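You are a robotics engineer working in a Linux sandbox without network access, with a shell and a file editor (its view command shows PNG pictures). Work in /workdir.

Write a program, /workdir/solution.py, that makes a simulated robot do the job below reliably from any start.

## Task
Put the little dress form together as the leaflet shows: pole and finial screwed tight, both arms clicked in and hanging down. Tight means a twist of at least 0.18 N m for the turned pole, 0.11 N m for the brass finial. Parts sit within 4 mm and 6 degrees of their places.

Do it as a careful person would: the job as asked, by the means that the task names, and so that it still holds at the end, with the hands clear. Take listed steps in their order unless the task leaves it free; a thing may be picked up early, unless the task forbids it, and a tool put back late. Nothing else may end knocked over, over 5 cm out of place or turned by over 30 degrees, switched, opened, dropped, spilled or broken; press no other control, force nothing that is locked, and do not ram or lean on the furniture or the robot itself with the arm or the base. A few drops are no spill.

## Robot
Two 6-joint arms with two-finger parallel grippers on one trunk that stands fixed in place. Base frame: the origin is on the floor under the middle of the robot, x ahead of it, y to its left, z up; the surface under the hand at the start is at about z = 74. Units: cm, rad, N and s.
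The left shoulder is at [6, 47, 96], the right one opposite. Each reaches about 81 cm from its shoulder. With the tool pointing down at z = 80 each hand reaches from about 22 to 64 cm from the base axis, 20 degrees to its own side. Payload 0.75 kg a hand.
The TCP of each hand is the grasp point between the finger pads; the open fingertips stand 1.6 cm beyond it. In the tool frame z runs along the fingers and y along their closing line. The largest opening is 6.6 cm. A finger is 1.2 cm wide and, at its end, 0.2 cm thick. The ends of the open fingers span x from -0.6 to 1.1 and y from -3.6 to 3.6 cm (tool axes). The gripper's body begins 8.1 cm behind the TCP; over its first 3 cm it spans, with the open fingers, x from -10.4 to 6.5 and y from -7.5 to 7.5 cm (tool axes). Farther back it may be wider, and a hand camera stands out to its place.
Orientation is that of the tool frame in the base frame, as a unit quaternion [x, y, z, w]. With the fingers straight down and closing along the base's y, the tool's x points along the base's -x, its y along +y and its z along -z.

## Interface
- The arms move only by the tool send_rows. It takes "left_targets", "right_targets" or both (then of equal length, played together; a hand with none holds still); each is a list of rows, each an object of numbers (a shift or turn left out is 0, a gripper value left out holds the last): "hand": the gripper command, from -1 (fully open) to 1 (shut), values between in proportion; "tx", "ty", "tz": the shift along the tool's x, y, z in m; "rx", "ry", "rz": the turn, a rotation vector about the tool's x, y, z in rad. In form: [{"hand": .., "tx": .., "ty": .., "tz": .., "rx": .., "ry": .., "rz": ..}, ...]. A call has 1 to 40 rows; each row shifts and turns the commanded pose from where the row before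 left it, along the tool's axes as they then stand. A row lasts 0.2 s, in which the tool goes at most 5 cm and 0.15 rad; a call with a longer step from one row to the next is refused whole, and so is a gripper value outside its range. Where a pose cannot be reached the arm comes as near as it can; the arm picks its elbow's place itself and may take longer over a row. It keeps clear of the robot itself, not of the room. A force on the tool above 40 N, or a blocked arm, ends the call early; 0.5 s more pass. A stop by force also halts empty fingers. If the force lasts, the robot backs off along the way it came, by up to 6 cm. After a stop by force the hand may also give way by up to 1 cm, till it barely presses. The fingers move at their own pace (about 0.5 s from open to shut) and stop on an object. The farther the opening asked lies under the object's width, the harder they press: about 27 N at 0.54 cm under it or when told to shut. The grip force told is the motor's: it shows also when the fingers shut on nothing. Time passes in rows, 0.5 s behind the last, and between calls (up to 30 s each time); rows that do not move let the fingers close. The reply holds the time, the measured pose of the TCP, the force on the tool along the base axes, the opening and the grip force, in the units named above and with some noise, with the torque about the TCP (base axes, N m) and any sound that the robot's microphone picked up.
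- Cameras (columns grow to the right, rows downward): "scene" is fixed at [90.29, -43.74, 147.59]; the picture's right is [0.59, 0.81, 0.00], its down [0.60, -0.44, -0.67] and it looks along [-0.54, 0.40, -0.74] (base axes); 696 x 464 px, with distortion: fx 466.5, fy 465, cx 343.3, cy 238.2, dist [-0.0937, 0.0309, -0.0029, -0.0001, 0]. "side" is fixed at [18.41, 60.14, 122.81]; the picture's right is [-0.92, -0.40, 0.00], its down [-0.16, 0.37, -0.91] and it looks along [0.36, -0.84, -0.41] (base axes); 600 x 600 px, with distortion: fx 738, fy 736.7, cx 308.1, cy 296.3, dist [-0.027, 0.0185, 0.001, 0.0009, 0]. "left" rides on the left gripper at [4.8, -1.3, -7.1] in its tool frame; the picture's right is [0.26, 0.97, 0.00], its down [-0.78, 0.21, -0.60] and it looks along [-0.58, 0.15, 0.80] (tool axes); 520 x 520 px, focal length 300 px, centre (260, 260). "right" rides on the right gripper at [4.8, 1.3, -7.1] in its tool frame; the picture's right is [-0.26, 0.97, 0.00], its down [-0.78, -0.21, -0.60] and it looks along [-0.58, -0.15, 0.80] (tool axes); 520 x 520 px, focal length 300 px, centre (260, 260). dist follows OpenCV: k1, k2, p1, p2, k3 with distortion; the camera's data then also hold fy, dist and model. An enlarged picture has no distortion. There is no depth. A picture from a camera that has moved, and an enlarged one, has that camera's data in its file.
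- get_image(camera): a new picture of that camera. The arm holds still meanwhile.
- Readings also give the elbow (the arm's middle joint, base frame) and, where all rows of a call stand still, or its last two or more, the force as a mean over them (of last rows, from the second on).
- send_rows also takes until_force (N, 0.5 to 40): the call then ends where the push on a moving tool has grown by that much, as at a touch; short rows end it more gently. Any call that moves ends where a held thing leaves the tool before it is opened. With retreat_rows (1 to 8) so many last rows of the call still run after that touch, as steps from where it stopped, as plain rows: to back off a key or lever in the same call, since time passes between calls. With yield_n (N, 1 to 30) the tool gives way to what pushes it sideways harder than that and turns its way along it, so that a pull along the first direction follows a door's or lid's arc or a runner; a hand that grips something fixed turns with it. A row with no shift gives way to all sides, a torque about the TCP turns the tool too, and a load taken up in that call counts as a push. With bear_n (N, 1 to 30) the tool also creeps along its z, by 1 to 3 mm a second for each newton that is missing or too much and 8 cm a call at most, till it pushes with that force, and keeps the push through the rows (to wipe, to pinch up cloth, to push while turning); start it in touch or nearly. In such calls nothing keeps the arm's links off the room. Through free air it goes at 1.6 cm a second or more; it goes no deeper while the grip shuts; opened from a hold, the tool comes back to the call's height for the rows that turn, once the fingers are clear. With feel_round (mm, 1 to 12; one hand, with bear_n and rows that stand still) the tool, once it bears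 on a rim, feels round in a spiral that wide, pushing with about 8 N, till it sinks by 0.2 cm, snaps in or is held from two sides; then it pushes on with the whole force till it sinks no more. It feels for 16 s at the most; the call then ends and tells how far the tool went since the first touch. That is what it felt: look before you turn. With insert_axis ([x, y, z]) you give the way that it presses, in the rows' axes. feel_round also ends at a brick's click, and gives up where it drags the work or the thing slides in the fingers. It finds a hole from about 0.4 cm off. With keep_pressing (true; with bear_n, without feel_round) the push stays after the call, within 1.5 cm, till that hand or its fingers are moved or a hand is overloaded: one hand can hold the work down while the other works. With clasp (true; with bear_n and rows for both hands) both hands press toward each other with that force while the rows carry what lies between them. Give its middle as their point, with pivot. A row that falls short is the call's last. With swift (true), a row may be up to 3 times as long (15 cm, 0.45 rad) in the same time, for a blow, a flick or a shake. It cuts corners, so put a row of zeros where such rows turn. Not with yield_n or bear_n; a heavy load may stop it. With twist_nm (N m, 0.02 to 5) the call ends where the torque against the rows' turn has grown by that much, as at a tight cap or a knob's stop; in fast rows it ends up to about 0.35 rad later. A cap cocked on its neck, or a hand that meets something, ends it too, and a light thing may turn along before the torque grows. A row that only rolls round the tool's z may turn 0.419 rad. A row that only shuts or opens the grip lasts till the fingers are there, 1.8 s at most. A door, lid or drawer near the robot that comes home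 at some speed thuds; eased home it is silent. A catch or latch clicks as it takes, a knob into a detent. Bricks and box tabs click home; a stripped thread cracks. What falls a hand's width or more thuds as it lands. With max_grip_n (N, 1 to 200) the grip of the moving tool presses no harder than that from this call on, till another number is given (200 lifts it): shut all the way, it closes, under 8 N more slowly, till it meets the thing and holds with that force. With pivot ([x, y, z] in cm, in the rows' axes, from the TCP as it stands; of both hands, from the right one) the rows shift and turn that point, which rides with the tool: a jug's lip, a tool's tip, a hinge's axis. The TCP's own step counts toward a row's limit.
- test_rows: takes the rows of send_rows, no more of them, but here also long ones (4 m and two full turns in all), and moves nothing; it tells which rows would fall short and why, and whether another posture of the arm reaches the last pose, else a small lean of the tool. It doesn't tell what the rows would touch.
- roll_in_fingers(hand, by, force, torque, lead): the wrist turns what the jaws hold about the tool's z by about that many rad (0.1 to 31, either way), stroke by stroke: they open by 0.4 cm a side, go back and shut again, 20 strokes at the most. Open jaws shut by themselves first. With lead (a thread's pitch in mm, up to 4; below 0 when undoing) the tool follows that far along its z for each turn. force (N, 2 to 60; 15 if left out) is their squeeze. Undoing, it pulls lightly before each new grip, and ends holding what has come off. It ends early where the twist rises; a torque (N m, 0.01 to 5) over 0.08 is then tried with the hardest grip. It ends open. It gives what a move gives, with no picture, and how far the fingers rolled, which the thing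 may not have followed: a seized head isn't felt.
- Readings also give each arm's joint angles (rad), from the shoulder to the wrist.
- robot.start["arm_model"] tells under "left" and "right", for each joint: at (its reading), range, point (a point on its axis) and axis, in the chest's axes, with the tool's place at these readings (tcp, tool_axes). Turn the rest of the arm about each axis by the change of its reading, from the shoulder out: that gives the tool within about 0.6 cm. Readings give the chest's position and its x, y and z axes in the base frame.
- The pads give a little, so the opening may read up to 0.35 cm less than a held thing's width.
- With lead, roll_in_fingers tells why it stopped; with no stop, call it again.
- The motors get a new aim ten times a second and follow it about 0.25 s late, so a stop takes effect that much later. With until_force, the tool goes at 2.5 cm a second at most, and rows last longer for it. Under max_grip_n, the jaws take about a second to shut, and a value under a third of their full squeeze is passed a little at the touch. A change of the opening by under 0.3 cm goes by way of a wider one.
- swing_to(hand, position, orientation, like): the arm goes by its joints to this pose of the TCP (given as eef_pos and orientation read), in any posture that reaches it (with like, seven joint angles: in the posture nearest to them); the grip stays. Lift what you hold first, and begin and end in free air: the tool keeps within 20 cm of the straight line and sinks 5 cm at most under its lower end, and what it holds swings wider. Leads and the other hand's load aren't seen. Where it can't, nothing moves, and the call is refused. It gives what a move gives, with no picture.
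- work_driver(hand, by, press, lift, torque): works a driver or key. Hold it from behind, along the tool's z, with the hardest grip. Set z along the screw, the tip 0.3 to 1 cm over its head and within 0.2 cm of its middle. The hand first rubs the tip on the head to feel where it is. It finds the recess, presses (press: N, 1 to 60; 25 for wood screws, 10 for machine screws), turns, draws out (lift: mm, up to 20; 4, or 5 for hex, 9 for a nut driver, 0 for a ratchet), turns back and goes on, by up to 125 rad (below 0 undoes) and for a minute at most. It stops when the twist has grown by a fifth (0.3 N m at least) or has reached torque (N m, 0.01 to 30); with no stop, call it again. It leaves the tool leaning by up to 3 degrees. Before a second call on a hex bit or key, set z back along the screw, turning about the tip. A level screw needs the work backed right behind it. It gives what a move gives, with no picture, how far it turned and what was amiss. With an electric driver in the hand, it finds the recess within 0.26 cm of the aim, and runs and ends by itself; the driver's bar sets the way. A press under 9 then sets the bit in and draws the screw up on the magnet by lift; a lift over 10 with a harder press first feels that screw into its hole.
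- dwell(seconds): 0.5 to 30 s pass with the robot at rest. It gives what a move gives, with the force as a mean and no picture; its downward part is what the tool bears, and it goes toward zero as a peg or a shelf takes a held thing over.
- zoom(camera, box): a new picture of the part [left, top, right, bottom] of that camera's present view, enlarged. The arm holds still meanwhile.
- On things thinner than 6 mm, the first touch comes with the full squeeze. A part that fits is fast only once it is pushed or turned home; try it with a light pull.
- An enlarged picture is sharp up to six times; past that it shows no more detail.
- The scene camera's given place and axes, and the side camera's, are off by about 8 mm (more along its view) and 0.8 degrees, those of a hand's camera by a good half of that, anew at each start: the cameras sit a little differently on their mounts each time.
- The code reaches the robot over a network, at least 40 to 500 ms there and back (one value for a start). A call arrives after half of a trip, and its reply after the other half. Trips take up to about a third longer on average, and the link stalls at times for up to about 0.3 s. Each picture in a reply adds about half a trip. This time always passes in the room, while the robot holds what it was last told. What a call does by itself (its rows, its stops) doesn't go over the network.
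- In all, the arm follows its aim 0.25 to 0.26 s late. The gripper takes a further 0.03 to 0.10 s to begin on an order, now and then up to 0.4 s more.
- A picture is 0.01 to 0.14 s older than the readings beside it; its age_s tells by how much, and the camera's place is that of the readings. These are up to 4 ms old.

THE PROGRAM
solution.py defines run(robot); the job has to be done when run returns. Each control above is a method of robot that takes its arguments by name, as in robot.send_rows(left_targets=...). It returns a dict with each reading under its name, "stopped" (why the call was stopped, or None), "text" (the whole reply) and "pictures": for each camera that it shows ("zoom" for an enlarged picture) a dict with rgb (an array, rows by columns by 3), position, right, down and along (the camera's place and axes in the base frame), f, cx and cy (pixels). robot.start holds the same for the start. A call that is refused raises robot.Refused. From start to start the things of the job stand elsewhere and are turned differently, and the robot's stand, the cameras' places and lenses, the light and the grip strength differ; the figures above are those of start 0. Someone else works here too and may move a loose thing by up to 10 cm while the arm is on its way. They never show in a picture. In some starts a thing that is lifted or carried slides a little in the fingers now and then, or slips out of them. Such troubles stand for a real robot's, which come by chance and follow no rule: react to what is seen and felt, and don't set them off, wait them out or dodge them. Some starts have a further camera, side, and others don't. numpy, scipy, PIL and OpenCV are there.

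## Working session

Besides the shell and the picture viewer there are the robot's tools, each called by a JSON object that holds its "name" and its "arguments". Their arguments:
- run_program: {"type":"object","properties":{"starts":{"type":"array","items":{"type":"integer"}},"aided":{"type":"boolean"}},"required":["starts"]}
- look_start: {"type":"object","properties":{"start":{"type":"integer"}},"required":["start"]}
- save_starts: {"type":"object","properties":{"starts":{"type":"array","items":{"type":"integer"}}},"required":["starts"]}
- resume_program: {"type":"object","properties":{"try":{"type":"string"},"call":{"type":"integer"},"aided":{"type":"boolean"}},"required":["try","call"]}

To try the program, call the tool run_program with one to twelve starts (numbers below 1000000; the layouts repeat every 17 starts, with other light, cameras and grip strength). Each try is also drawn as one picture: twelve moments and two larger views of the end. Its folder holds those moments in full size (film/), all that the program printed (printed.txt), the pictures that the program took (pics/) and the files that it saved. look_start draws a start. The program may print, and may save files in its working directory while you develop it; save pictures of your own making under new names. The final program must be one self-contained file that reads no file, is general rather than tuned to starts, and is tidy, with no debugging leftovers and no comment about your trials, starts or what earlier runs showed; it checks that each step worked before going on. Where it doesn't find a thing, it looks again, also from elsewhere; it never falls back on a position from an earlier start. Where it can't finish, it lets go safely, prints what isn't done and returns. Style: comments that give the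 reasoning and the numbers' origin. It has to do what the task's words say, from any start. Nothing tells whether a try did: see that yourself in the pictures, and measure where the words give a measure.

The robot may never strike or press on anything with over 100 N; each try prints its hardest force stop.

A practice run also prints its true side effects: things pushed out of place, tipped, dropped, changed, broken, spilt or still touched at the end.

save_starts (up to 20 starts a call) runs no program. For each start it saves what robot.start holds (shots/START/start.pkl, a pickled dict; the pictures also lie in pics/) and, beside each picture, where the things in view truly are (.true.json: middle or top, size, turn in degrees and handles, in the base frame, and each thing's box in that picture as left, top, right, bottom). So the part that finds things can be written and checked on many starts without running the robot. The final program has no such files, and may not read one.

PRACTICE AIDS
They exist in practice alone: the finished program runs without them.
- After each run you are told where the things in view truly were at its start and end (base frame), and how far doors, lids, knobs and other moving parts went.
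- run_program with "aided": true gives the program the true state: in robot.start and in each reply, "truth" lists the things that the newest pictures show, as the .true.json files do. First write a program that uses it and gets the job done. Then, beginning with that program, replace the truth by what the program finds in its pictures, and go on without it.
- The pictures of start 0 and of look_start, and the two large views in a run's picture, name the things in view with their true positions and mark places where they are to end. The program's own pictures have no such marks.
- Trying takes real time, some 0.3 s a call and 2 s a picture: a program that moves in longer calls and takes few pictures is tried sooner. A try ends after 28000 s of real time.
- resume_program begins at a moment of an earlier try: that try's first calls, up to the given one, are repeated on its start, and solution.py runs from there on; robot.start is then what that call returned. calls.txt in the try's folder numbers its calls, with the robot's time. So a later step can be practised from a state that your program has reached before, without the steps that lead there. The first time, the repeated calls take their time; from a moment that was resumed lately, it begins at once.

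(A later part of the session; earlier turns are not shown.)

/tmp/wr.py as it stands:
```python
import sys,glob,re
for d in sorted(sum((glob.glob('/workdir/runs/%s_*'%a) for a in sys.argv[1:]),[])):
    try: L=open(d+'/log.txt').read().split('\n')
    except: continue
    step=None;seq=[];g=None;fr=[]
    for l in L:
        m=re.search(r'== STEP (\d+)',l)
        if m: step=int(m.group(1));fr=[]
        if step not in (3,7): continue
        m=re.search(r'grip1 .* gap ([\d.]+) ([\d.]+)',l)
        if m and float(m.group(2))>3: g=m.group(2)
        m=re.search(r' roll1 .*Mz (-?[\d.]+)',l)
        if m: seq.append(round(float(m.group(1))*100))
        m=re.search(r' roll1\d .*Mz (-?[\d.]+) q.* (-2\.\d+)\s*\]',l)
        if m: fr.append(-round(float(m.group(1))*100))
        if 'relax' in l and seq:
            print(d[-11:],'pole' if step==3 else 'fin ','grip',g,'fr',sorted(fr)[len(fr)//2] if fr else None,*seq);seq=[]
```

{"name": "run_program", "arguments": {"starts": [112,113,114,115,116,117,118,119,120,128]}}

```text
start 112: the program ran to its end; ended at 1370 s after 795 calls; force stops 0; side effects: none; picture: runs/045_start112/film.png
truly, at the start (base frame, cm): iron foot middle [44.0, 2.9, 76.0], turned -97.0 degrees; pin dish middle [45.0, 26.5, 74.7], turned -89.0 degrees; brass collar middle [33.4, -9.2, 74.7], turned 143.0 degrees; linen torso middle [38.1, 17.1, 84.9], turned 98.0 degrees; neck cap middle [29.4, 2.4, 74.5], turned -48.0 degrees; padded arm middle [43.8, -16.4, 74.9], turned 3.0 degrees; padded arm middle [48.7, -9.1, 74.9], turned 173.0 degrees; turned pole middle [53.0, 14.7, 80.3], turned -106.0 degrees; brass finial middle [53.7, 0.4, 75.8], turned 29.0 degrees; full bobbin middle [50.5, 29.7, 74.6], turned -90.0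 degrees; cotton reel middle [56.5, 29.7, 76.2], turned -90.0 degrees; full bobbin middle [50.5, 35.0, 74.6], turned -90.0 degrees; cotton reel middle [56.5, 35.0, 76.2], turned -90.0 degrees; full bobbin middle [50.5, 40.3, 74.6], turned -90.0 degrees; leaflet middle [68.6, 2.1, 87.3], turned -92.0 degrees; cotton reel middle [56.5, 40.3, 76.2], turned -90.0 degrees
truly, at the end (base frame, cm): iron foot middle [34.7, 14.8, 76.0], turned -113.0 degrees; pin dish middle [34.8, 14.8, 76.9], turned -111.0 degrees; brass collar middle [34.7, 14.7, 83.7], turned 160.0 degrees; linen torso middle [34.7, 14.8, 95.3], turned -31.0 degrees; neck cap middle [34.7, 14.8, 104.9], turned -155.0 degrees; padded arm middle [39.9, 11.8, 93.5], turned 59.0 degrees; padded arm middle [29.7, 17.9, 93.5], turned -121.0 degrees; turned pole middle [34.7, 14.8, 82.9], turned -128.0 degrees; brass finial middle [34.7, 14.8, 107.2], turned -139.0 degrees; leaflet middle [68.6, 2.1, 87.3], turned -92.0 degrees; full bobbin middle [50.5, 29.7, 74.6], turned -90.0 degrees; full bobbin middle [50.5, 35.0, 74.6], turned -90.0 degrees; full bobbin middle [50.5, 40.3, 74.6], turned -90.0 degrees
Step 2, the pin dish: the pin dish is not where it was.
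Step 5, the torso: the left arm was stopped: stopped in row 10 (left hand): the held thing left the tool; the commanded pose is now the measured one.

start 113: the program ran to its end; ended at 1253 s after 728 calls; force stops 0; side effects: none; picture: runs/045_start113/film.png
truly, at the start (base frame, cm): iron foot middle [37.2, 26.3, 76.0], turned 17.0 degrees; pin dish middle [59.3, 25.5, 74.7], turned 116.0 degrees; brass collar middle [31.5, 1.7, 74.7], turned -62.0 degrees; linen torso middle [30.0, -6.8, 84.9], turned -97.0 degrees; neck cap middle [35.2, 13.0, 74.5], turned 106.0 degrees; padded arm middle [50.9, -9.5, 74.9], turned -18.0 degrees; padded arm middle [48.8, 4.5, 74.9], turned 157.0 degrees; turned pole middle [50.2, 12.7, 80.3], turned -113.0 degrees; brass finial middle [60.7, 5.4, 75.8], turned 35.0 degrees; full bobbin middle [50.5, 34.7, 74.6], turned -90.0 degrees; full bobbin middle [50.5, 40.0, 74.6], turned -90.0 degrees; cotton reel middle [56.5, 34.7, 76.2], turned -90.0 degrees; full bobbin middle [50.5, 45.3, 74.6], turned -90.0 degrees; cotton reel middle [56.5, 40.0, 76.2], turned -90.0 degrees; cotton reel middle [56.5, 45.3, 76.2], turned -90.0 degrees; full bobbin middle [50.5, 50.6, 74.6], turned -90.0 degrees
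truly, at the end (base frame, cm): iron foot middle [34.0, 13.2, 76.0], turned -1.0 degrees; pin dish middle [34.0, 13.3, 76.9], turned 82.0 degrees; brass collar middle [34.0, 13.2, 83.7], turned -107.0 degrees; linen torso middle [34.0, 13.2, 95.3], turned 60.0 degrees; neck cap middle [34.0, 13.2, 104.9], turned -116.0 degrees; padded arm middle [36.9, 18.4, 93.5], turned 150.0 degrees; padded arm middle [31.0, 8.1, 93.5], turned -30.0 degrees; turned pole middle [34.0, 13.2, 82.9], turned -129.0 degrees; brass finial middle [34.0, 13.2, 107.2], turned 134.0 degrees; satin ribbon reel middle [52.0, -39.2, 77.1], turned 155.0 degrees; satin ribbon reel middle [52.0, -43.6, 77.1], turned 155.0 degrees; satin ribbon reel middle [52.0, -48.0, 77.1], turned 154.0 degrees; full bobbin middle [50.5, 40.0, 74.6], turned -90.0 degrees; full bobbin middle [50.5, 34.7, 74.6], turned -90.0 degrees; full bobbin middle [50.5, 45.3, 74.6], turned -90.0 degrees; cotton reel middle [56.5, 40.0, 76.2], turned -90.0 degrees
The dress form is together.

start 114: the program ran to its end; ended at 1279 s after 751 calls; force stops 0; side effects: none; picture: runs/045_start114/film.png
truly, at the start (base frame, cm): iron foot middle [40.6, 7.5, 76.0], turned -88.0 degrees; pin dish middle [36.0, 24.2, 74.7], turned 142.0 degrees; brass collar middle [30.0, 6.1, 74.7], turned -167.0 degrees; linen torso middle [34.8, -9.3, 85.0], turned -102.0 degrees; neck cap middle [54.8, 5.5, 74.5], turned 180.0 degrees; padded arm middle [56.1, -10.5, 74.9], turned 17.0 degrees; padded arm middle [54.2, -2.0, 74.9], turned -176.0 degrees; turned pole middle [42.1, 16.8, 80.3], turned -93.0 degrees; brass finial middle [51.6, 12.2, 75.8], turned 63.0 degrees; full bobbin middle [50.5,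 34.7, 74.6], turned -90.0 degrees; cotton reel middle [56.5, 34.7, 76.2], turned -90.0 degrees; full bobbin middle [50.5, 40.0, 74.6], turned -90.0 degrees; cotton reel middle [56.5, 40.0, 76.2], turned -90.0 degrees; full bobbin middle [50.5, 45.3, 74.6], turned -90.0 degrees; cotton reel middle [56.5, 45.3, 76.2], turned -90.0 degrees; full bobbin middle [50.5, 50.6, 74.6], turned -90.0 degrees
truly, at the end (base frame, cm): iron foot middle [32.0, 11.6, 76.0], turned -113.0 degrees; pin dish middle [32.0, 11.5, 76.9], turned 89.0 degrees; brass collar middle [31.9, 11.6, 83.7], turned 159.0 degrees; linen torso middle [31.9, 11.6, 95.3], turned 165.0 degrees; neck cap middle [31.9, 11.6, 104.9], turned 74.0 degrees; padded arm middle [37.7, 10.0, 93.5], turned 75.0 degrees; padded arm middle [26.2, 13.0, 93.5], turned -105.0 degrees; turned pole middle [32.0, 11.6, 82.9], turned -128.0 degrees; brass finial middle [31.9, 11.6, 107.2], turned -59.0 degrees; satin ribbon reel middle [52.0, -39.2, 77.1], turned 155.0 degrees; satin ribbon reel middle [52.0, -43.6, 77.1], turned 155.0 degrees; satin ribbon reel middle [52.0, -48.0, 77.1], turned 154.0 degrees; full bobbin middle [50.5, 40.0, 74.6], turned -90.0 degrees; full bobbin middle [50.5, 34.7, 74.6], turned -90.0 degrees; full bobbin middle [50.5, 45.3, 74.6], turned -90.0 degrees; reel rest middle [52.0, -48.0, 75.0], turned -90.0 degrees
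The dress form is together.

start 115: the program ran to its end; ended at 1178 s after 713 calls; force stops 0; side effects: none; picture: runs/045_start115/film.png
truly, at the start (base frame, cm): iron foot middle [39.5, -5.8, 76.0], turned -110.0 degrees; pin dish middle [31.4, 11.1, 74.7], turned -113.0 degrees; brass collar middle [42.9, 16.0, 74.7], turned 24.0 degrees; linen torso middle [31.8, -21.9, 85.0], turned -113.0 degrees; neck cap middle [51.0, -2.9, 74.5], turned -163.0 degrees; padded arm middle [52.5, -24.0, 74.9], turned -20.0 degrees; padded arm middle [49.1, -16.1, 74.9], turned -180.0 degrees; turned pole middle [52.6, -9.5, 80.3], turned -113.0 degrees; brass finial middle [46.2, 7.8, 75.8], turned 1.0 degrees; full bobbin middle [50.5, 19.7, 74.6], turned -90.0 degrees; full bobbin middle [50.5, 25.0, 74.6], turned -90.0 degrees; cotton reel middle [56.5, 19.7, 76.2], turned -90.0 degrees; full bobbin middle [50.5, 30.3, 74.6], turned -90.0 degrees; cotton reel middle [56.5, 25.0, 76.2], turned -90.0 degrees; cotton reel middle [56.5, 30.3, 76.2], turned -90.0 degrees; full bobbin middle [50.5, 35.6, 74.6], turned -90.0 degrees
truly, at the end (base frame, cm): iron foot middle [32.2, 12.0, 76.0], turned -83.0 degrees; pin dish middle [32.2, 12.1, 76.9], turned -123.0 degrees; brass collar middle [32.2, 12.0, 83.7], turned 9.0 degrees; linen torso middle [32.2, 12.0, 95.3], turned 61.0 degrees; neck cap middle [32.2, 12.1, 104.9], turned -67.0 degrees; padded arm middle [35.1, 17.3, 93.5], turned 151.0 degrees; padded arm middle [29.2, 6.9, 93.5], turned -29.0 degrees; turned pole middle [32.2, 12.0, 82.9], turned -87.0 degrees; brass finial middle [32.2, 12.0, 107.2], turned -138.0 degrees; full bobbin middle [50.5, 40.9, 74.6], turned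 -90.0 degrees; full bobbin middle [50.5, 35.6, 74.6], turned -90.0 degrees; full bobbin middle [50.5, 30.3, 74.6], turned -90.0 degrees; satin ribbon reel middle [52.0, -54.2, 77.1], turned 155.0 degrees; cotton reel middle [56.5, 40.9, 76.2], turned -90.0 degrees; cotton reel middle [56.5, 35.6, 76.2], turned -90.0 degrees; full bobbin middle [50.5, 25.0, 74.6], turned -90.0 degrees
Step 2, the pin dish: the left arm was stopped: stopped in row 8 (left hand): the held thing left the tool; the commanded pose is now the measured one.
The dress form is together.

start 116: the program ran to its end; ended at 1382 s after 720 calls; force stops 0; side effects: none; picture: runs/045_start116/film.png
truly, at the start (base frame, cm): iron foot middle [40.7, 7.3, 76.0], turned 83.0 degrees; pin dish middle [48.0, 22.3, 74.7], turned 173.0 degrees; brass collar middle [28.2, -3.9, 74.7], turned 83.0 degrees; linen torso middle [30.7, -17.9, 84.9], turned -100.0 degrees; neck cap middle [28.8, 11.5, 74.5], turned 166.0 degrees; padded arm middle [47.2, -13.2, 74.9], turned 2.0 degrees; padded arm middle [46.2, -4.2, 74.9], turned 179.0 degrees; turned pole middle [56.9, 9.3, 80.3], turned -111.0 degrees; brass finial middle [59.7, -14.4, 75.8], turned -2.0 degrees; full bobbin middle [50.5, 29.7, 74.6], turned -90.0 degrees; cotton reel middle [56.5, 29.7, 76.2], turned -90.0 degrees; full bobbin middle [50.5, 35.0, 74.6], turned -90.0 degrees; cotton reel middle [56.5, 35.0, 76.2], turned -90.0 degrees; satin ribbon reel middle [52.0, -44.2, 77.1], turned 155.0 degrees; full bobbin middle [50.5, 40.3, 74.6], turned -90.0 degrees
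truly, at the end (base frame, cm): iron foot middle [37.0, 15.5, 76.0], turned 47.0 degrees; pin dish middle [37.0, 15.5, 76.9], turned 113.0 degrees; brass collar middle [37.0, 15.5, 83.7], turned 69.0 degrees; linen torso middle [37.0, 15.5, 95.3], turned 45.0 degrees; neck cap middle [37.0, 15.5, 104.9], turned 123.0 degrees; padded arm middle [41.2, 19.7, 93.5], turned 135.0 degrees; padded arm middle [32.7, 11.4, 93.5], turned -45.0 degrees; turned pole middle [37.0, 15.5, 82.9], turned -178.0 degrees; brass finial middle [37.0, 15.5, 107.2], turned 149.0 degrees; satin ribbon reel middle [52.0, -44.2, 77.1], turned 155.0 degrees; satin ribbon reel middle [52.0, -48.6, 77.1], turned 155.0 degrees; full bobbin middle [50.5, 40.3, 74.6], turned -90.0 degrees; full bobbin middle [50.5, 35.0, 74.6], turned -90.0 degrees; satin ribbon reel middle [52.0, -53.0, 77.1], turned 154.0 degrees; full bobbin middle [50.5, 45.6, 74.6], turned -90.0 degrees; full bobbin middle [50.5, 29.7, 74.6], turned -90.0 degrees
Step 2, the pin dish: the pin dish is not where it was.
The dress form is together.

start 117: the program ran to its end; ended at 1266 s after 778 calls; force stops 0; side effects: none; picture: runs/045_start117/film.png
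truly, at the start (base frame, cm): iron foot middle [46.6, -10.4, 76.0], turned -82.0 degrees; pin dish middle [57.6, 5.9, 74.7], turned 5.0 degrees; brass collar middle [43.5, 11.4, 74.7], turned -159.0 degrees; linen torso middle [38.1, -29.6, 84.9], turned -96.0 degrees; neck cap middle [32.2, 1.5, 74.5], turned 80.0 degrees; padded arm middle [55.6, -29.1, 74.9], turned 20.0 degrees; padded arm middle [50.6, -20.9, 74.9], turned 179.0 degrees; turned pole middle [55.8, -13.9, 80.3], turned -92.0 degrees; brass finial middle [33.9, -13.7, 75.8], turned 130.0 degrees; full bobbin middle [55.5, 14.7, 74.6], turned -90.0 degrees; full bobbin middle [55.5, 20.0, 74.6], turned -90.0 degrees; full bobbin middle [55.5, 25.3, 74.6], turned -90.0 degrees; cotton reel middle [61.5, 14.7, 76.2], turned -90.0 degrees; cotton reel middle [61.5, 20.0, 76.2], turned -90.0 degrees; full bobbin middle [55.5, 30.6, 74.6], turned -90.0 degrees; cotton reel middle [61.5, 25.3, 76.2], turned -90.0 degrees
truly, at the end (base frame, cm): iron foot middle [35.4, 14.3, 76.0], turned -78.0 degrees; pin dish middle [35.5, 14.3, 76.9], turned 144.0 degrees; linen torso middle [35.4, 14.3, 95.3], turned 106.0 degrees; neck cap middle [35.4, 14.3, 104.9], turned -159.0 degrees; padded arm middle [37.0, 8.6, 93.5], turned 16.0 degrees; padded arm middle [33.7, 20.0, 93.5], turned -164.0 degrees; turned pole middle [35.4, 14.3, 82.9], turned -129.0 degrees; brass finial middle [35.4, 14.3, 107.2], turned -95.0 degrees; full bobbin middle [55.5, 35.9, 74.6], turned -90.0 degrees; full bobbin middle [55.5, 30.6, 74.6], turned -90.0 degrees; full bobbin middle [55.5, 25.3, 74.6], turned -90.0 degrees; cotton reel middle [61.5, 30.6, 76.2], turned -90.0 degrees
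Step 3, the pole, screwed tight: the turned pole does not go onto the iron foot.
The dress form is together.

start 118: the program ran to its end; ended at 1329 s after 712 calls; force stops 0; side effects: none; picture: runs/045_start118/film.png
truly, at the start (base frame, cm): iron foot middle [43.5, -3.0, 76.0], turned -90.0 degrees; pin dish middle [57.5, 7.7, 74.7], turned -81.0 degrees; brass collar middle [45.3, 18.4, 74.7], turned 18.0 degrees; linen torso middle [34.5, -17.4, 85.0], turned -60.0 degrees; neck cap middle [46.6, 6.1, 74.5], turned 102.0 degrees; padded arm middle [56.3, -17.9, 74.9], turned 4.0 degrees; padded arm middle [49.1, -11.1, 74.9], turned -180.0 degrees; turned pole middle [57.3, -3.1, 80.3], turned -73.0 degrees; brass finial middle [38.1, 18.1, 75.8], turned 120.0 degrees; full bobbin middle [50.5, 24.7, 74.6], turned -90.0 degrees; full bobbin middle [50.5, 30.0, 74.6], turned -90.0 degrees; cotton reel middle [56.5, 24.7, 76.2], turned -90.0 degrees; full bobbin middle [50.5, 35.3, 74.6], turned -90.0 degrees; cotton reel middle [56.5, 30.0, 76.2], turned -90.0 degrees; cotton reel middle [56.5, 35.3, 76.2], turned -90.0 degrees; full bobbin middle [50.5, 40.6, 74.6], turned -90.0 degrees
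truly, at the end (base frame, cm): iron foot middle [31.7, 11.9, 76.0], turned -75.0 degrees; pin dish middle [31.7, 11.9, 76.9], turned -157.0 degrees; brass collar middle [31.7, 11.9, 83.7], turned 20.0 degrees; linen torso middle [31.7, 11.9, 95.3], turned 165.0 degrees; neck cap middle [31.7, 12.0, 104.9], turned -34.0 degrees; padded arm middle [37.4, 10.3, 93.5], turned 75.0 degrees; padded arm middle [25.9, 13.4, 93.5], turned -105.0 degrees; turned pole middle [31.7, 11.9, 82.9], turned -69.0 degrees; brass finial middle [31.7, 11.9, 107.2], turned 9.0 degrees; satin ribbon reel middle [52.0, -49.2, 77.1], turned 155.0 degrees; full bobbin middle [50.5, 40.6, 74.6], turned -90.0 degrees; full bobbin middle [50.5, 35.3, 74.6], turned -90.0 degrees; full bobbin middle [50.5, 45.9, 74.6], turned -90.0 degrees; full bobbin middle [50.5, 30.0, 74.6], turned -90.0 degrees; satin ribbon reel middle [52.0, -53.6, 77.1], turned 155.0 degrees; cotton reel middle [56.5, 40.6, 76.2], turned -90.0 degrees
The dress form is together.

start 119: the program ran to its end; ended at 1210 s after 689 calls; force stops 0; side effects: none; picture: runs/045_start119/film.png
truly, at the start (base frame, cm): iron foot middle [42.3, -12.1, 76.0], turned -92.0 degrees; pin dish middle [54.9, 4.4, 74.7], turned 68.0 degrees; brass collar middle [56.3, -4.2, 74.7], turned 36.0 degrees; linen torso middle [33.9, -28.5, 84.9], turned 128.0 degrees; neck cap middle [31.9, -2.2, 74.5], turned -25.0 degrees; padded arm middle [51.2, -27.0, 74.9], turned -5.0 degrees; padded arm middle [49.1, -21.1, 74.9], turned -180.0 degrees; turned pole middle [47.8, -0.9, 80.3], turned -90.0 degrees; brass finial middle [30.3, -9.9, 75.8], turned -157.0 degrees; satin ribbon reel middle [52.0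, -59.2, 77.1], turned 155.0 degrees; satin ribbon reel middle [52.0, -63.6, 77.1], turned 155.0 degrees; satin ribbon reel middle [62.0, -59.2, 77.1], turned 155.0 degrees; full bobbin middle [50.5, 14.7, 74.6], turned -90.0 degrees; full bobbin middle [50.5, 20.0, 74.6], turned -90.0 degrees; satin ribbon reel middle [52.0, -68.0, 77.1], turned 154.0 degrees; cotton reel middle [56.5, 14.7, 76.2], turned -90.0 degrees
truly, at the end (base frame, cm): iron foot middle [35.1, 14.0, 76.0], turned 4.0 degrees; pin dish middle [35.2, 14.0, 76.9], turned -76.0 degrees; brass collar middle [35.1, 14.1, 83.7], turned 38.0 degrees; linen torso middle [35.2, 14.1, 95.3], turned 45.0 degrees; neck cap middle [35.2, 14.0, 104.9], turned -154.0 degrees; padded arm middle [39.4, 18.3, 93.5], turned 135.0 degrees; padded arm middle [30.9, 10.0, 93.5], turned -45.0 degrees; turned pole middle [35.1, 14.0, 82.9], turned -114.0 degrees; brass finial middle [35.2, 14.1, 107.2], turned 80.0 degrees; full bobbin middle [50.5, 35.9, 74.6], turned -90.0 degrees; full bobbin middle [50.5, 30.6, 74.6], turned -90.0 degrees; cotton reel middle [56.5, 35.9, 76.2], turned -90.0 degrees; full bobbin middle [50.5, 25.3, 74.6], turned -90.0 degrees; cotton reel middle [56.5, 30.6, 76.2], turned -90.0 degrees; cotton reel middle [56.5, 25.3, 76.2], turned -90.0 degrees; full bobbin middle [50.5, 20.0, 74.6], turned -90.0 degrees
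Step 1, the iron foot: the right arm was stopped: stopped in row 1 (right hand): the held thing left the tool; the commanded pose is now the measured one.
The dress form is together.

start 120: the program ran to its end; ended at 1157 s after 714 calls; force stops 0; side effects: none; picture: runs/045_start120/film.png
truly, at the start (base frame, cm): iron foot middle [40.9, 10.0, 76.0], turned -91.0 degrees; pin dish middle [41.6, -3.6, 74.7], turned -158.0 degrees; brass collar middle [60.4, -17.9, 74.7], turned -62.0 degrees; linen torso middle [32.4, -19.4, 85.0], turned -102.0 degrees; neck cap middle [54.2, -1.0, 74.5], turned -90.0 degrees; padded arm middle [48.5, -24.2, 74.9], turned -17.0 degrees; padded arm middle [46.9, -13.2, 74.9], turned -175.0 degrees; turned pole middle [50.8, 6.1, 80.3], turned -72.0 degrees; brass finial middle [37.5, -28.6, 75.8], turned 99.0 degrees; full bobbin middle [50.5, 19.7, 74.6], turned -90.0 degrees; full bobbin middle [50.5, 25.0, 74.6], turned -90.0 degrees; cotton reel middle [56.5, 19.7, 76.2], turned -90.0 degrees
truly, at the end (base frame, cm): iron foot middle [34.7, 14.2, 76.0], turned -102.0 degrees; pin dish middle [34.8, 14.2, 76.9], turned -155.0 degrees; brass collar middle [34.7, 14.2, 83.7], turned -91.0 degrees; linen torso middle [34.7, 14.2, 95.3], turned 45.0 degrees; neck cap middle [34.7, 14.2, 104.9], turned -173.0 degrees; padded arm middle [38.9, 18.5, 93.5], turned 135.0 degrees; padded arm middle [30.5, 10.0, 93.5], turned -45.0 degrees; turned pole middle [34.7, 14.2, 82.9], turned -113.0 degrees; brass finial middle [34.8, 14.2, 107.2], turned -113.0 degrees; full bobbin middle [50.5, 40.9, 74.6], turned -90.0 degrees; full bobbin middle [50.5, 35.6, 74.6], turned -90.0 degrees; full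 bobbin middle [50.5, 30.3, 74.6], turned -90.0 degrees; satin ribbon reel middle [52.0, -54.2, 77.1], turned 155.0 degrees; cotton reel middle [56.5, 40.9, 76.2], turned -90.0 degrees; cotton reel middle [56.5, 35.6, 76.2], turned -90.0 degrees; full bobbin middle [50.5, 25.0, 74.6], turned -90.0 degrees
The dress form is together.

start 128: the program ran to its end; ended at 1411 s after 818 calls; force stops 0; side effects: df arm right is still touched; df finial is still touched; picture: runs/045_start128/film.png
truly, at the start (base frame, cm): iron foot middle [48.5, 7.0, 76.0], turned -90.0 degrees; pin dish middle [52.7, 25.3, 74.7], turned 13.0 degrees; brass collar middle [47.3, 16.4, 74.7], turned 72.0 degrees; linen torso middle [38.1, -6.1, 85.0], turned -118.0 degrees; neck cap middle [36.9, 13.1, 74.5], turned -52.0 degrees; padded arm middle [53.0, -11.6, 74.9], turned -10.0 degrees; padded arm middle [57.2, -3.6, 74.9], turned 176.0 degrees; turned pole middle [63.6, 7.3, 80.3], turned -121.0 degrees; brass finial middle [65.4, 17.0, 75.8], turned -133.0 degrees; full bobbin middle [55.5, 34.7, 74.6], turned -90.0 degrees; full bobbin middle [55.5, 40.0, 74.6], turned -90.0 degrees; cotton reel middle [61.5, 34.7, 76.2], turned -90.0 degrees; cotton reel middle [61.5, 40.0, 76.2], turned -90.0 degrees; full bobbin middle [55.5, 45.3, 74.6], turned -90.0 degrees; cotton reel middle [61.5, 45.3, 76.2], turned -90.0 degrees; full bobbin middle [55.5, 50.6, 74.6], turned -90.0 degrees
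truly, at the end (base frame, cm): iron foot middle [34.8, 13.6, 76.0], turned -113.0 degrees; pin dish middle [34.8, 13.5, 76.9], turned -18.0 degrees; linen torso middle [34.7, 13.7, 95.4], turned 46.0 degrees; neck cap middle [34.7, 13.7, 104.9], turned 157.0 degrees; padded arm middle [38.8, 18.0, 93.5], turned 136.0 degrees; padded arm middle [27.9, 6.8, 94.8], turned -46.0 degrees; turned pole middle [34.8, 13.6, 82.9], turned 62.0 degrees; brass finial middle [34.6, 13.8, 107.2], turned -26.0 degrees; full bobbin middle [55.5, 34.7, 74.6], turned -90.0 degrees
Step 1, the iron foot: the right arm cannot set the padded arm down as it holds it.
Step 1, the iron foot: the right arm cannot set the padded arm down as it holds it.
Step 1, the iron foot: the right arm cannot set the padded arm down as it holds it.
```

```bash
cd /workdir; for s in 112 117 119 128 115; do echo == $s; grep -E "PRINT" runs/045_start$s/log.txt | cut -c1-200; done; grep TEXT runs/045_*/log.txt | cut -c1-220 | head -30; python3 /tmp/wr.py 045 | cut -c1-200
```

```text
== 112
138 PRINT Step 2, the pin dish: the pin dish is not where it was. ['work', 'f', 'put_on', 'mount', 'take', 'close_on']
396 PRINT Step 5, the torso: the left arm was stopped: stopped in row 10 (left hand): the held thing left the tool; the commanded pose is now the measured one. ['f', 'put_torso_on', 'put_on', 'mount',
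== 117
230 PRINT Step 3, the pole, screwed tight: the turned pole does not go onto the iron foot. ['finish', 'work', 'f', 'screw_pole', 'put_on', 'mount', 'insert']
778 PRINT The dress form is together. ['f', 'add_arms', 'hang', 'deliveries', 'rate_arrival', 'rate', 'posture']
== 119
63 PRINT Step 1, the iron foot: the right arm was stopped: stopped in row 1 (right hand): the held thing left the tool; the commanded pose is now the measured one. ['f', 'set_foot', 'shift', 'take', '
689 PRINT The dress form is together. ['f', 'add_arms', 'hang', 'deliveries', 'rate_arrival', 'rate', 'posture']
== 128
85 PRINT Step 1, the iron foot: the right arm cannot set the padded arm down as it holds it. ['set_foot', 'lay_arms_ready', 'arrange', 'shift', 'put_down', 'deliveries']
130 PRINT Step 1, the iron foot: the right arm cannot set the padded arm down as it holds it. ['set_foot', 'lay_arms_ready', 'arrange', 'shift', 'put_down', 'deliveries']
176 PRINT Step 1, the iron foot: the right arm cannot set the padded arm down as it holds it. ['set_foot', 'lay_arms_ready', 'arrange', 'shift', 'put_down', 'deliveries']
== 115
116 PRINT Step 2, the pin dish: the left arm was stopped: stopped in row 8 (left hand): the held thing left the tool; the commanded pose is now the measured one. ['f', 'put_on', 'mount', 'take', 'glid
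713 PRINT The dress form is together. ['f', 'add_arms', 'hang', 'deliveries', 'rate_arrival', 'rate', 'posture']
runs/045_start112/log.txt:286 TEXT send_rows stopped in row 11 (left hand): the torque grew by the amount asked; the commanded pose is now the measured one [('stopped in row 11 (left hand)', 'the torque grew by the amoun
runs/045_start112/log.txt:396 TEXT send_rows stopped in row 10 (left hand): the held thing left the tool; the commanded pose is now the measured one [('stopped in row 10 (left hand)', 'the held thing left the tool; the c
runs/045_start112/log.txt:653 TEXT send_rows stopped in row 6 (left hand): the torque grew by the amount asked; the commanded pose is now the measured one [('stopped in row 6 (left hand)', 'the torque grew by the amount 
runs/045_start112/log.txt:724 TEXT send_rows heard: snap [('heard', 'snap')]
runs/045_start112/log.txt:784 TEXT send_rows heard: snap [('heard', 'snap')]
runs/045_start113/log.txt:276 TEXT send_rows stopped in row 9 (left hand): the torque grew by the amount asked; the commanded pose is now the measured one [('stopped in row 9 (left hand)', 'the torque grew by the amount 
runs/045_start113/log.txt:575 TEXT send_rows stopped in row 3 (left hand): the torque grew by the amount asked; the commanded pose is now the measured one [('stopped in row 3 (left hand)', 'the torque grew by the amount 
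runs/045_start113/log.txt:655 TEXT send_rows heard: snap [('heard', 'snap')]
runs/045_start113/log.txt:713 TEXT send_rows heard: snap [('heard', 'snap')]
runs/045_start114/log.txt:270 TEXT send_rows stopped in row 9 (left hand): the torque grew by the amount asked; the commanded pose is now the measured one [('stopped in row 9 (left hand)', 'the torque grew by the amount 
runs/045_start114/log.txt:597 TEXT send_rows stopped in row 6 (left hand): the torque grew by the amount asked; the commanded pose is now the measured one [('stopped in row 6 (left hand)', 'the torque grew by the amount 
runs/045_start114/log.txt:666 TEXT send_rows heard: snap [('heard', 'snap')]
runs/045_start114/log.txt:737 TEXT send_rows heard: snap [('heard', 'snap')]
runs/045_start115/log.txt:116 TEXT send_rows stopped in row 8 (left hand): the held thing left the tool; the commanded pose is now the measured one [('stopped in row 8 (left hand)', 'the held thing left the tool; the com
runs/045_start115/log.txt:250 TEXT send_rows stopped in row 10 (left hand): the torque grew by the amount asked; the commanded pose is now the measured one [('stopped in row 10 (left hand)', 'the torque grew by the amoun
runs/045_start115/log.txt:570 TEXT send_rows stopped in row 12 (left hand): the torque grew by the amount asked; the commanded pose is now the measured one [('stopped in row 12 (left hand)', 'the torque grew by the amoun
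runs/045_start115/log.txt:643 TEXT send_rows heard: snap [('heard', 'snap')]
runs/045_start115/log.txt:699 TEXT send_rows heard: snap [('heard', 'snap')]
runs/045_start116/log.txt:216 TEXT send_rows stopped in row 11 (left hand): the torque grew by the amount asked; the commanded pose is now the measured one [('stopped in row 11 (left hand)', 'the torque grew by the amoun
runs/045_start116/log.txt:563 TEXT send_rows stopped in row 8 (left hand): the torque grew by the amount asked; the commanded pose is now the measured one [('stopped in row 8 (left hand)', 'the torque grew by the amount 
runs/045_start116/log.txt:649 TEXT send_rows heard: snap [('heard', 'snap')]
runs/045_start116/log.txt:705 TEXT send_rows heard: snap [('heard', 'snap')]
runs/045_start117/log.txt:336 TEXT send_rows stopped in row 11 (left hand): the torque grew by the amount asked; the commanded pose is now the measured one [('stopped in row 11 (left hand)', 'the torque grew by the amoun
runs/045_start117/log.txt:626 TEXT send_rows stopped in row 7 (left hand): the torque grew by the amount asked; the commanded pose is now the measured one [('stopped in row 7 (left hand)', 'the torque grew by the amount 
runs/045_start117/log.txt:703 TEXT send_rows heard: snap [('heard', 'snap')]
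runs/045_start117/log.txt:762 TEXT send_rows heard: snap [('heard', 'snap')]
runs/045_start118/log.txt:235 TEXT send_rows stopped in row 10 (left hand): the torque grew by the amount asked; the commanded pose is now the measured one [('stopped in row 10 (left hand)', 'the torque grew by the amoun
runs/045_start118/log.txt:526 TEXT send_rows stopped in row 6 (left hand): the torque grew by the amount asked; the commanded pose is now the measured one [('stopped in row 6 (left hand)', 'the torque grew by the amount 
runs/045_start118/log.txt:623 TEXT send_rows heard: snap [('heard', 'snap')]
runs/045_start118/log.txt:698 TEXT send_rows heard: snap [('heard', 'snap')]
45_start112 pole grip 28.0 fr 6 17 13 15 21 16 21 21 23 23 24 30 29 30 34
45_start112 pole grip 27.7 fr 6 30 30 35 34 35
45_start112 fin  grip 18.8 fr 4 23 21 23
45_start113 pole grip 29.9 fr 6 17 22 23 30 14 31 28 35 31 38 39
45_start113 fin  grip 20.5 fr 2 19 16 19 20 17 19 22 19 22
45_start114 pole grip 32.9 fr 6 17 22 20 23 24 27 28 31 32 34 30 27 26 26
45_start114 fin  grip 19.5 fr 5 17 19 23 24
45_start115 pole grip 29.0 fr 6 17 21 25 37 34 44
45_start115 fin  grip 19.6 fr 5 18 17 26 26
45_start116 pole grip 28.1 fr 6 14 28 34 39
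45_start116 fin  grip 19.2 fr 6 23 23 21 28
45_start117 pole grip 33.2 fr 6 12 27 30 33 39
45_start117 fin  grip 19.2 fr 7 22 24 22 20 25 28
45_start118 pole grip 33.2 fr 4 24 28 28 34 38
45_start118 fin  grip 18.7 fr 4 14 17 17 19 14 15 12
45_start118 fin  grip 19.5 fr 4 13 16 21 18 18 21 23 20 18 17 21 18 22 19
45_start119 pole grip 33.0 fr 3 22 29 39 45
45_start119 fin  grip 18.6 fr 4 20 22 26
45_start120 pole grip 28.9 fr 5 22 33 39 48
45_start120 fin  grip 19.5 fr 5 17 20 19 21 29
45_start128 pole grip 32.8 fr 0 18 12 9 17 16 17 18 21 22 26 34 32 33
45_start128 fin  grip 18.8 fr 4 24 25 24
```

View /workdir/runs/045_start128/film.png

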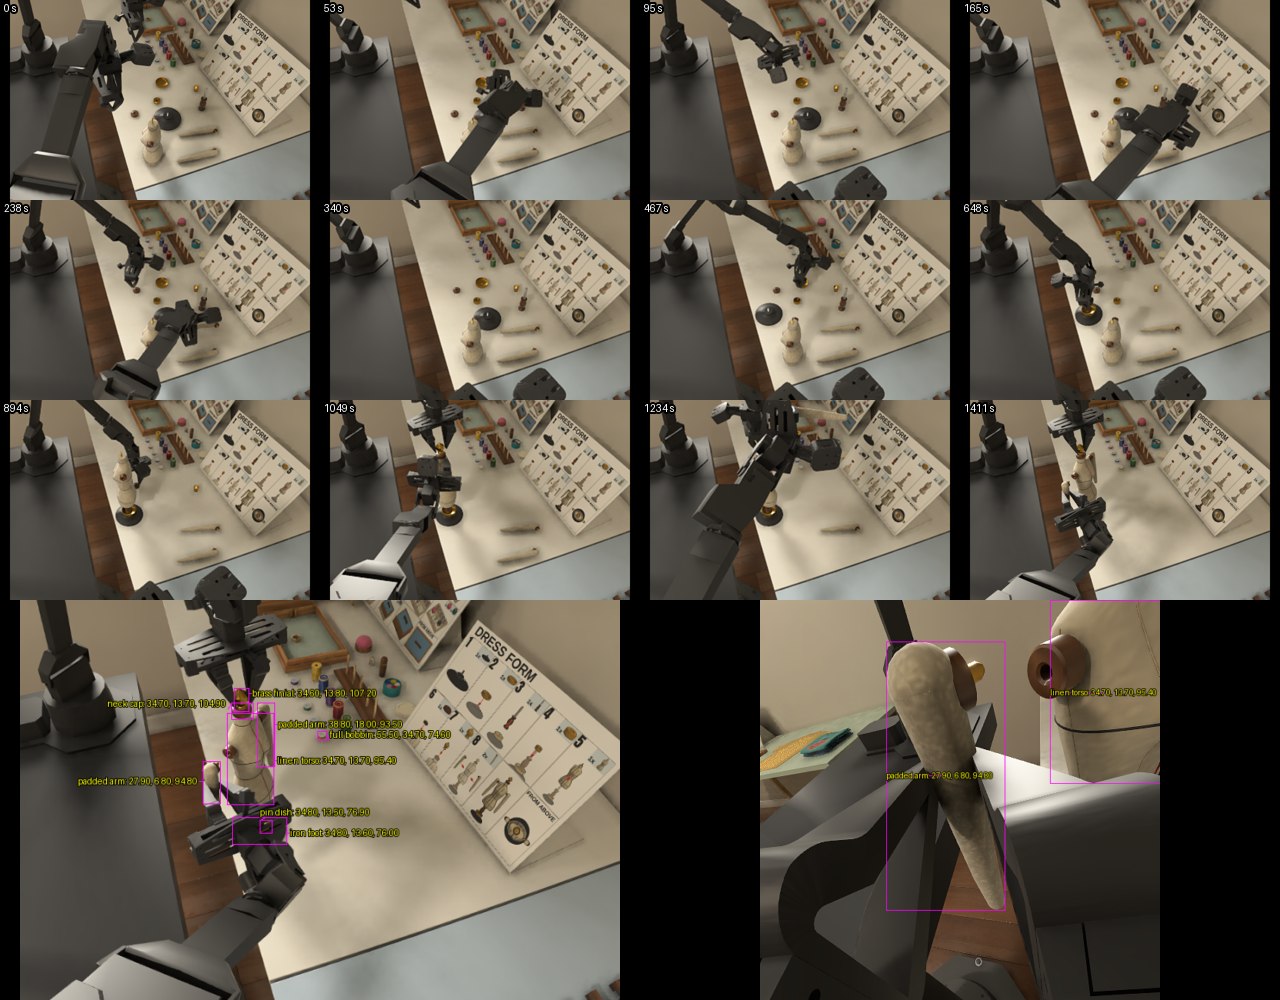

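```bash
cd /workdir; cat dev/harness.py; for s in 112 128; do tail -5 runs/045_start$s/log.txt | cut -c1-250; cat runs/045_start$s/printed.txt | tail -5 | cut -c1-200; done
```

```text
import os,pickle,base64,zlib,time,traceback,sys
np.set_printoptions(precision=3,suppress=True,linewidth=200)
cv2.setNumThreads(1)
LOG=open('log.txt','w')
def log(*a):
    print(G['calls'],*a,file=LOG); LOG.flush()
G=dict(calls=0,t=0,truth={},reply=None,n=0,pics=True)
class Spy:
    def __init__(s,robot): s._r=robot; s.start=robot.start; s.Refused=robot.Refused
    def __getattr__(s,name):
        if name.startswith('_'): raise AttributeError(name)
        f=getattr(s._r,name)
        def call(**k):
            if time.time()-T0>G.get('cap',3000): raise SystemExit
            r=f(**k); G['calls']+=1; G['t']=r.get('t',G['t']); G['reply']=r
            if r.get('pictures') and r.get('truth'): G['truth']=r['truth']
            odd=[l for l in r['text'].split('\n') if l.strip() and not l.startswith(('left_','right_','chest','truth','t:','left joints allow','right joints allow','stops so far'))]
            odd=[l for l in odd if not (name in('zoom','get_image','swing_to','dwell') and not r.get('stopped') and G.get('quiet',1))]
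            if odd: log('TEXT',name,' | '.join(odd)[:400],[(k,r[k]) for k in r if not k.startswith(('left','right','chest','truth','text','pictures')) and k not in('t','stopped')])
            return r
        return call
    def __getstate__(s): return {}
def overlay(view,room,name,note=''):
    im=view.rgb.copy();view.pose=view.camera.pose
    for p in room.parts:
        if p.known and (p.centre-view.eye)@view.pose[:3,2]>2:
            e=Edges(view,p.solids,p.pose,room.screens(view.camera,[p]))
            if len(e.points):
                u=np.round(e.pixels(view,p.pose)[0]).astype(int); im[u[:,1],u[:,0]]=(0,255,0)
    cv2.putText(im,name+' '+note,(4,14),0,0.45,(255,255,0),1)
    cv2.imwrite(name+'.jpg',im[:,:,::-1],[1,92])
_fit,_all=Sight.fit,Sight.measure_all
def fit(s,view,part):
    f=_fit(s,view,part)
    if f.count>=20: view.notes=getattr(view,'notes',[])+['%s %.2f/%.0f/%.1f'%(part.name.split()[-1],f.support,f.surprise,f.share)+(' d'+str(f.twist[:3].round(2)) if np.abs(f.twist[:3]).max()>.08 else '')]
    return f
_bs=Sight.best_spin
def bs(s,view,part):
    a=_bs(s,view,part)
    if a: view.notes=getattr(view,'notes',[])+['SPIN %.1f'%a]
    return a
Sight.best_spin=bs
def measure_all(s,view,first=()):
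    view.notes=[]
    if 'job' in G and not os.path.exists('st/%d.pkl'%G['calls']):
        os.makedirs('st',exist_ok=True);pickle.dump(snapshot(G['job'])|dict(camera=view.camera.name,first=[s.room.parts.index(p) for p in first]),open('st/%d.pkl'%G['calls'],'wb'))
    r=_all(s,view,first);G['n']+=1;name='v%03d_%s'%(G['calls'],view.camera.name)
    log(name,'f%.0f'%view.focal,', '.join(getattr(view,'notes',[])))
    if G['pics']: overlay(view,s.room,name)
    return r
Sight.fit,Sight.measure_all=fit,measure_all
_feed=Hand.feed
def feed(s,*a,**k):
    r=_feed(s,*a,**k)
    if sys._getframe(1).f_code.co_name=='close_on': log('     left',r.round(2))
    return r
Hand.feed=feed
_send=Hand.send
def send(s,rows,**k):
    r=_send(s,rows,**k)
    n=sys._getframe(1).f_code.co_name
    if n=='dropping': n=sys._getframe(2).f_code.co_name
    if G.get('verbose',1): log(' '+s.side[0],n+('' if n=='feed' else str(len(rows))),'%.2f %.2f %.2f'%tuple(s.pose[:3,3]),'F %.0f %.0f %.1f'%tuple(s.force),*(['Mz',s.moment[2]] if n=='roll' else []),*(['gap',s.gap,s.grip_force] if n=='grip' else []),*(['q',s.joints.round(2)] if len(rows)>9 else []))
    return r
Hand.send=send
def true_of(part):
    c=[t for t in G['truth'] if t['name']==part.name]
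    return min(c,key=lambda t:np.linalg.norm(part.centre-t['centre'])) if c else None
def compare(job,*parts):
    for p in parts or job.parts:
        t=true_of(p)
        if t and p.known: log('  ',p.name,'est',p.centre.round(2),'est-true',(p.centre-t['centre']).round(2),'tilt est %.1f true'%(angle_between(p.pose[:3,2],UP)/DEG),t['tilt'],'yaw',t['yaw'])
def snapshot(job):
    ix=lambda x,l:None if x is None else l.index(x)
    return dict(cov=job.belief.covariance,hands=[{k:getattr(h,k) for k in('mount','command','way','shut','way_out','strength','holding_gap')}|dict(gap=h.gap,err=h.linkage.errors,joints=h.joints,held=ix(h.held,job.parts)) for h in job.hands],
      nodes=[(n.local,ix(n.parent,job.belief.nodes),getattr(n,'known',None)) if isinstance(n,Body) else None for n in job.belief.nodes],
      lens={c.name:(c.lens.focal,c.lens.centre,c.lens.size) for c in job.belief.nodes if isinstance(c,Camera)},calls=G['calls'],step=G.get('step',0),
      room={k:getattr(job.room,k) for k in('clutter','bare','reaches')},worker=ix(getattr(job,'worker',None),job.hands),place=getattr(job,'place',None))
def checkpoint(job,name):
    job.robot.dwell(seconds=0.5)
    pickle.dump(snapshot(job),open('ck_%s.pkl'%name,'wb'));log('CHECKPOINT',name,G['calls'],'t',G['t'])
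def restore(cls,robot,d):
    pics={}
    for n,(f,c,size) in d['lens'].items():
        pics[n]=dict(rgb=np.zeros((size[1],size[0],3),np.uint8),position=[0,0,0],right=[1,0,0],down=[0,1,0],along=[0,0,1],f=f,cx=c[0]+.5,cy=c[1]+.5)
    robot.start=dict(robot.start if 'left_eef_pos' in robot.start else robot.dwell(seconds=0.5),pictures=pics)
    job=cls(robot)
    for n,x in zip(job.belief.nodes,d['nodes']):
        if x: n.local=x[0];n.parent=None if x[1] is None else job.belief.nodes[x[1]];n.known=x[2];n.upset=isinstance(n,Part) and (not n.known or abs(n.local[2,2])<.7 and n.solids is not ARM)
    for h,x in zip(job.hands,d['hands']):
        for k in('mount','command','way','shut','way_out','strength','holding_gap'): setattr(h,k,x.get(k,1.))
        h.linkage.errors=x['err'];h.held=None if x['held'] is None else job.parts[x['held']]
    job.belief.covariance=d['cov'];vars(job.room).update(d['room']);G['calls']=d['calls']
    if d['worker'] is not None: job.worker,job.helper,job.place=job.hands[d['worker']],job.hands[1-d['worker']],d['place']
    return job
def mv(m): return 'None' if m is None else '%s cost %.1f pitch %.0f -> %s'%(m.hand.side,m.cost,angle_between(-m.grasp.local[:3,2],UP)/DEG if m.grasp else 0,m.goal[:3,3].round(0))
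def loud(cls,name,fmt=None,cmp=False):
    f=getattr(cls,name)
    def g(s,*a,**k):
        nm=[x.name if isinstance(x,Part) else x.side if isinstance(x,Hand) else mv(x) if isinstance(x,Move) else '' for x in a];t=time.process_time();held=[x.held for x in a if isinstance(x,Hand) and x.held]
        if not fmt: log('>>',name,*nm)
        r=f(s,*a,**k)
        if fmt: log('>>',name,*nm,fmt(s,r),'cpu %.1f'%(time.process_time()-t))
        if cmp: compare(s,*[x for x in a if isinstance(x,Part)] or held)
        return r
    setattr(cls,name,g)
loud(Carrier,'plan_work',lambda s,r:(s.worker.side,s.place,[p.name for p in r]))
loud(Carrier,'arrange',lambda s,r:mv(r))
loud(Sight,'aim',lambda s,r:r)
loud(Sight,'find',lambda s,r:r)
loud(Fitter,'standing_out',lambda s,r:'%.2f aside %.2f'%r)
for n in 'take put_down let_go insert confirm straddle steady present plug press recover free_hand look_round regrip turn_over'.split(): loud(Job,n,cmp=n in('put_down','confirm'))
_T=Trouble.__init__
def _ti(s,*a): _T(s,*a);G['where']=[f.name for f in traceback.extract_stack()[-9:-1] if f.name not in('g','<lambda>')]
Trouble.__init__=_ti
_print=print
def print(*a,**k):
    _print(*a,**k)
    if not k: log('PRINT',*a,G.get('where'))
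def main(robot):
    job=restore(Job,robot,CK) if 'CK' in globals() else Job(robot);first=CK['step'] if 'CK' in globals() else 0
    G['job']=job
    def wrap(i,name,step):
        def f():
            if G.get('step')!=i:
                G['step']=i
                if i>first: checkpoint(job,i)
            if i>=G.get('stop',99): raise SystemExit
            log('== STEP',i,name,'t',G['t'],'real %.0f cpu %.0f'%(time.time()-T0,time.process_time()));step()
            if i==0: compare(job);cv2.imwrite('map.png',(job.room.bare*120+job.room.covered(job.parts)*100).astype(np.uint8)[::-1,::-1]);log(job.room.reaches.T)
        return name,f
    steps=[wrap(i,*s) for i,s in enumerate(job.steps())][first:];job.steps=lambda:steps
    try: finish(job)
    except SystemExit: pass
    log('END t',G['t'],'real %.0f cpu %.0f'%(time.time()-T0,time.process_time()))
T0=time.time()
def seed_from_truth(job,truth,sd=0.5):
    for t in truth:
        c=np.array(t['centre']);cand=[p for p in job.parts if p.name==t['name']]
        if not cand or any(p.known and np.linalg.norm(p.centre-c)<4 for p in cand): continue
        p=[p for p in cand if not p.known]
        if not p: continue
        p=p[0];yaw=t['yaw']*DEG
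        if p.name=='padded arm':
            x=level(yaw+np.pi/2);z=level(yaw)*np.sign(np.cos(yaw))+UP*.022;R=np.c_[x,np.cross(z,x),z]
            o=c-R@p.middle;o[2]=74.99;p.put(None,frame(o,R),[sd,sd,.03,.015,.01,.05])
        else: p.put(None,frame([c[0],c[1],74],about(2,yaw)),[sd,sd,.01,.001,.001,.05*(p is job.torso)])
        p.known=True
def run(robot):
    global T0;T0=time.time()
    robot=Spy(robot)
    try: main(robot)
    except Exception: log(traceback.format_exc())
794 >> standing_out padded arm  0.03 aside 0.01 cpu 0.0
795  l follow29 24.27 25.68 107.06 F -2 1 -1.8 q [-0.72 -0.75  2.33 -0.3   0.83  0.39]
795 >> aim left    True cpu 0.2
795 >> confirm left padded arm 
795 END t 1369.8 real 3009 cpu 146
Step 2, the pin dish: the pin dish is not where it was.
Step 5, the torso: the left arm was stopped: stopped in row 10 (left hand): the held thing left the tool; the commanded pose is now the measured one.
813  r follow5 40.15 -10.41 79.01 F 5 4 -1.1
814 v814_right f404 arm 0.99/5/0.5 d[-0.11 -0.14  0.04]
814 >> present left  
817  r follow89 28.62 5.68 98.07 F 1 -0 0.7 q [0.87 0.56 1.74 1.99 1.16 0.79]
817 END t 1410.8 real 3003 cpu 128
Step 1, the iron foot: the right arm cannot set the padded arm down as it holds it.
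Step 1, the iron foot: the right arm cannot set the padded arm down as it holds it.
Step 1, the iron foot: the right arm cannot set the padded arm down as it holds it.
```

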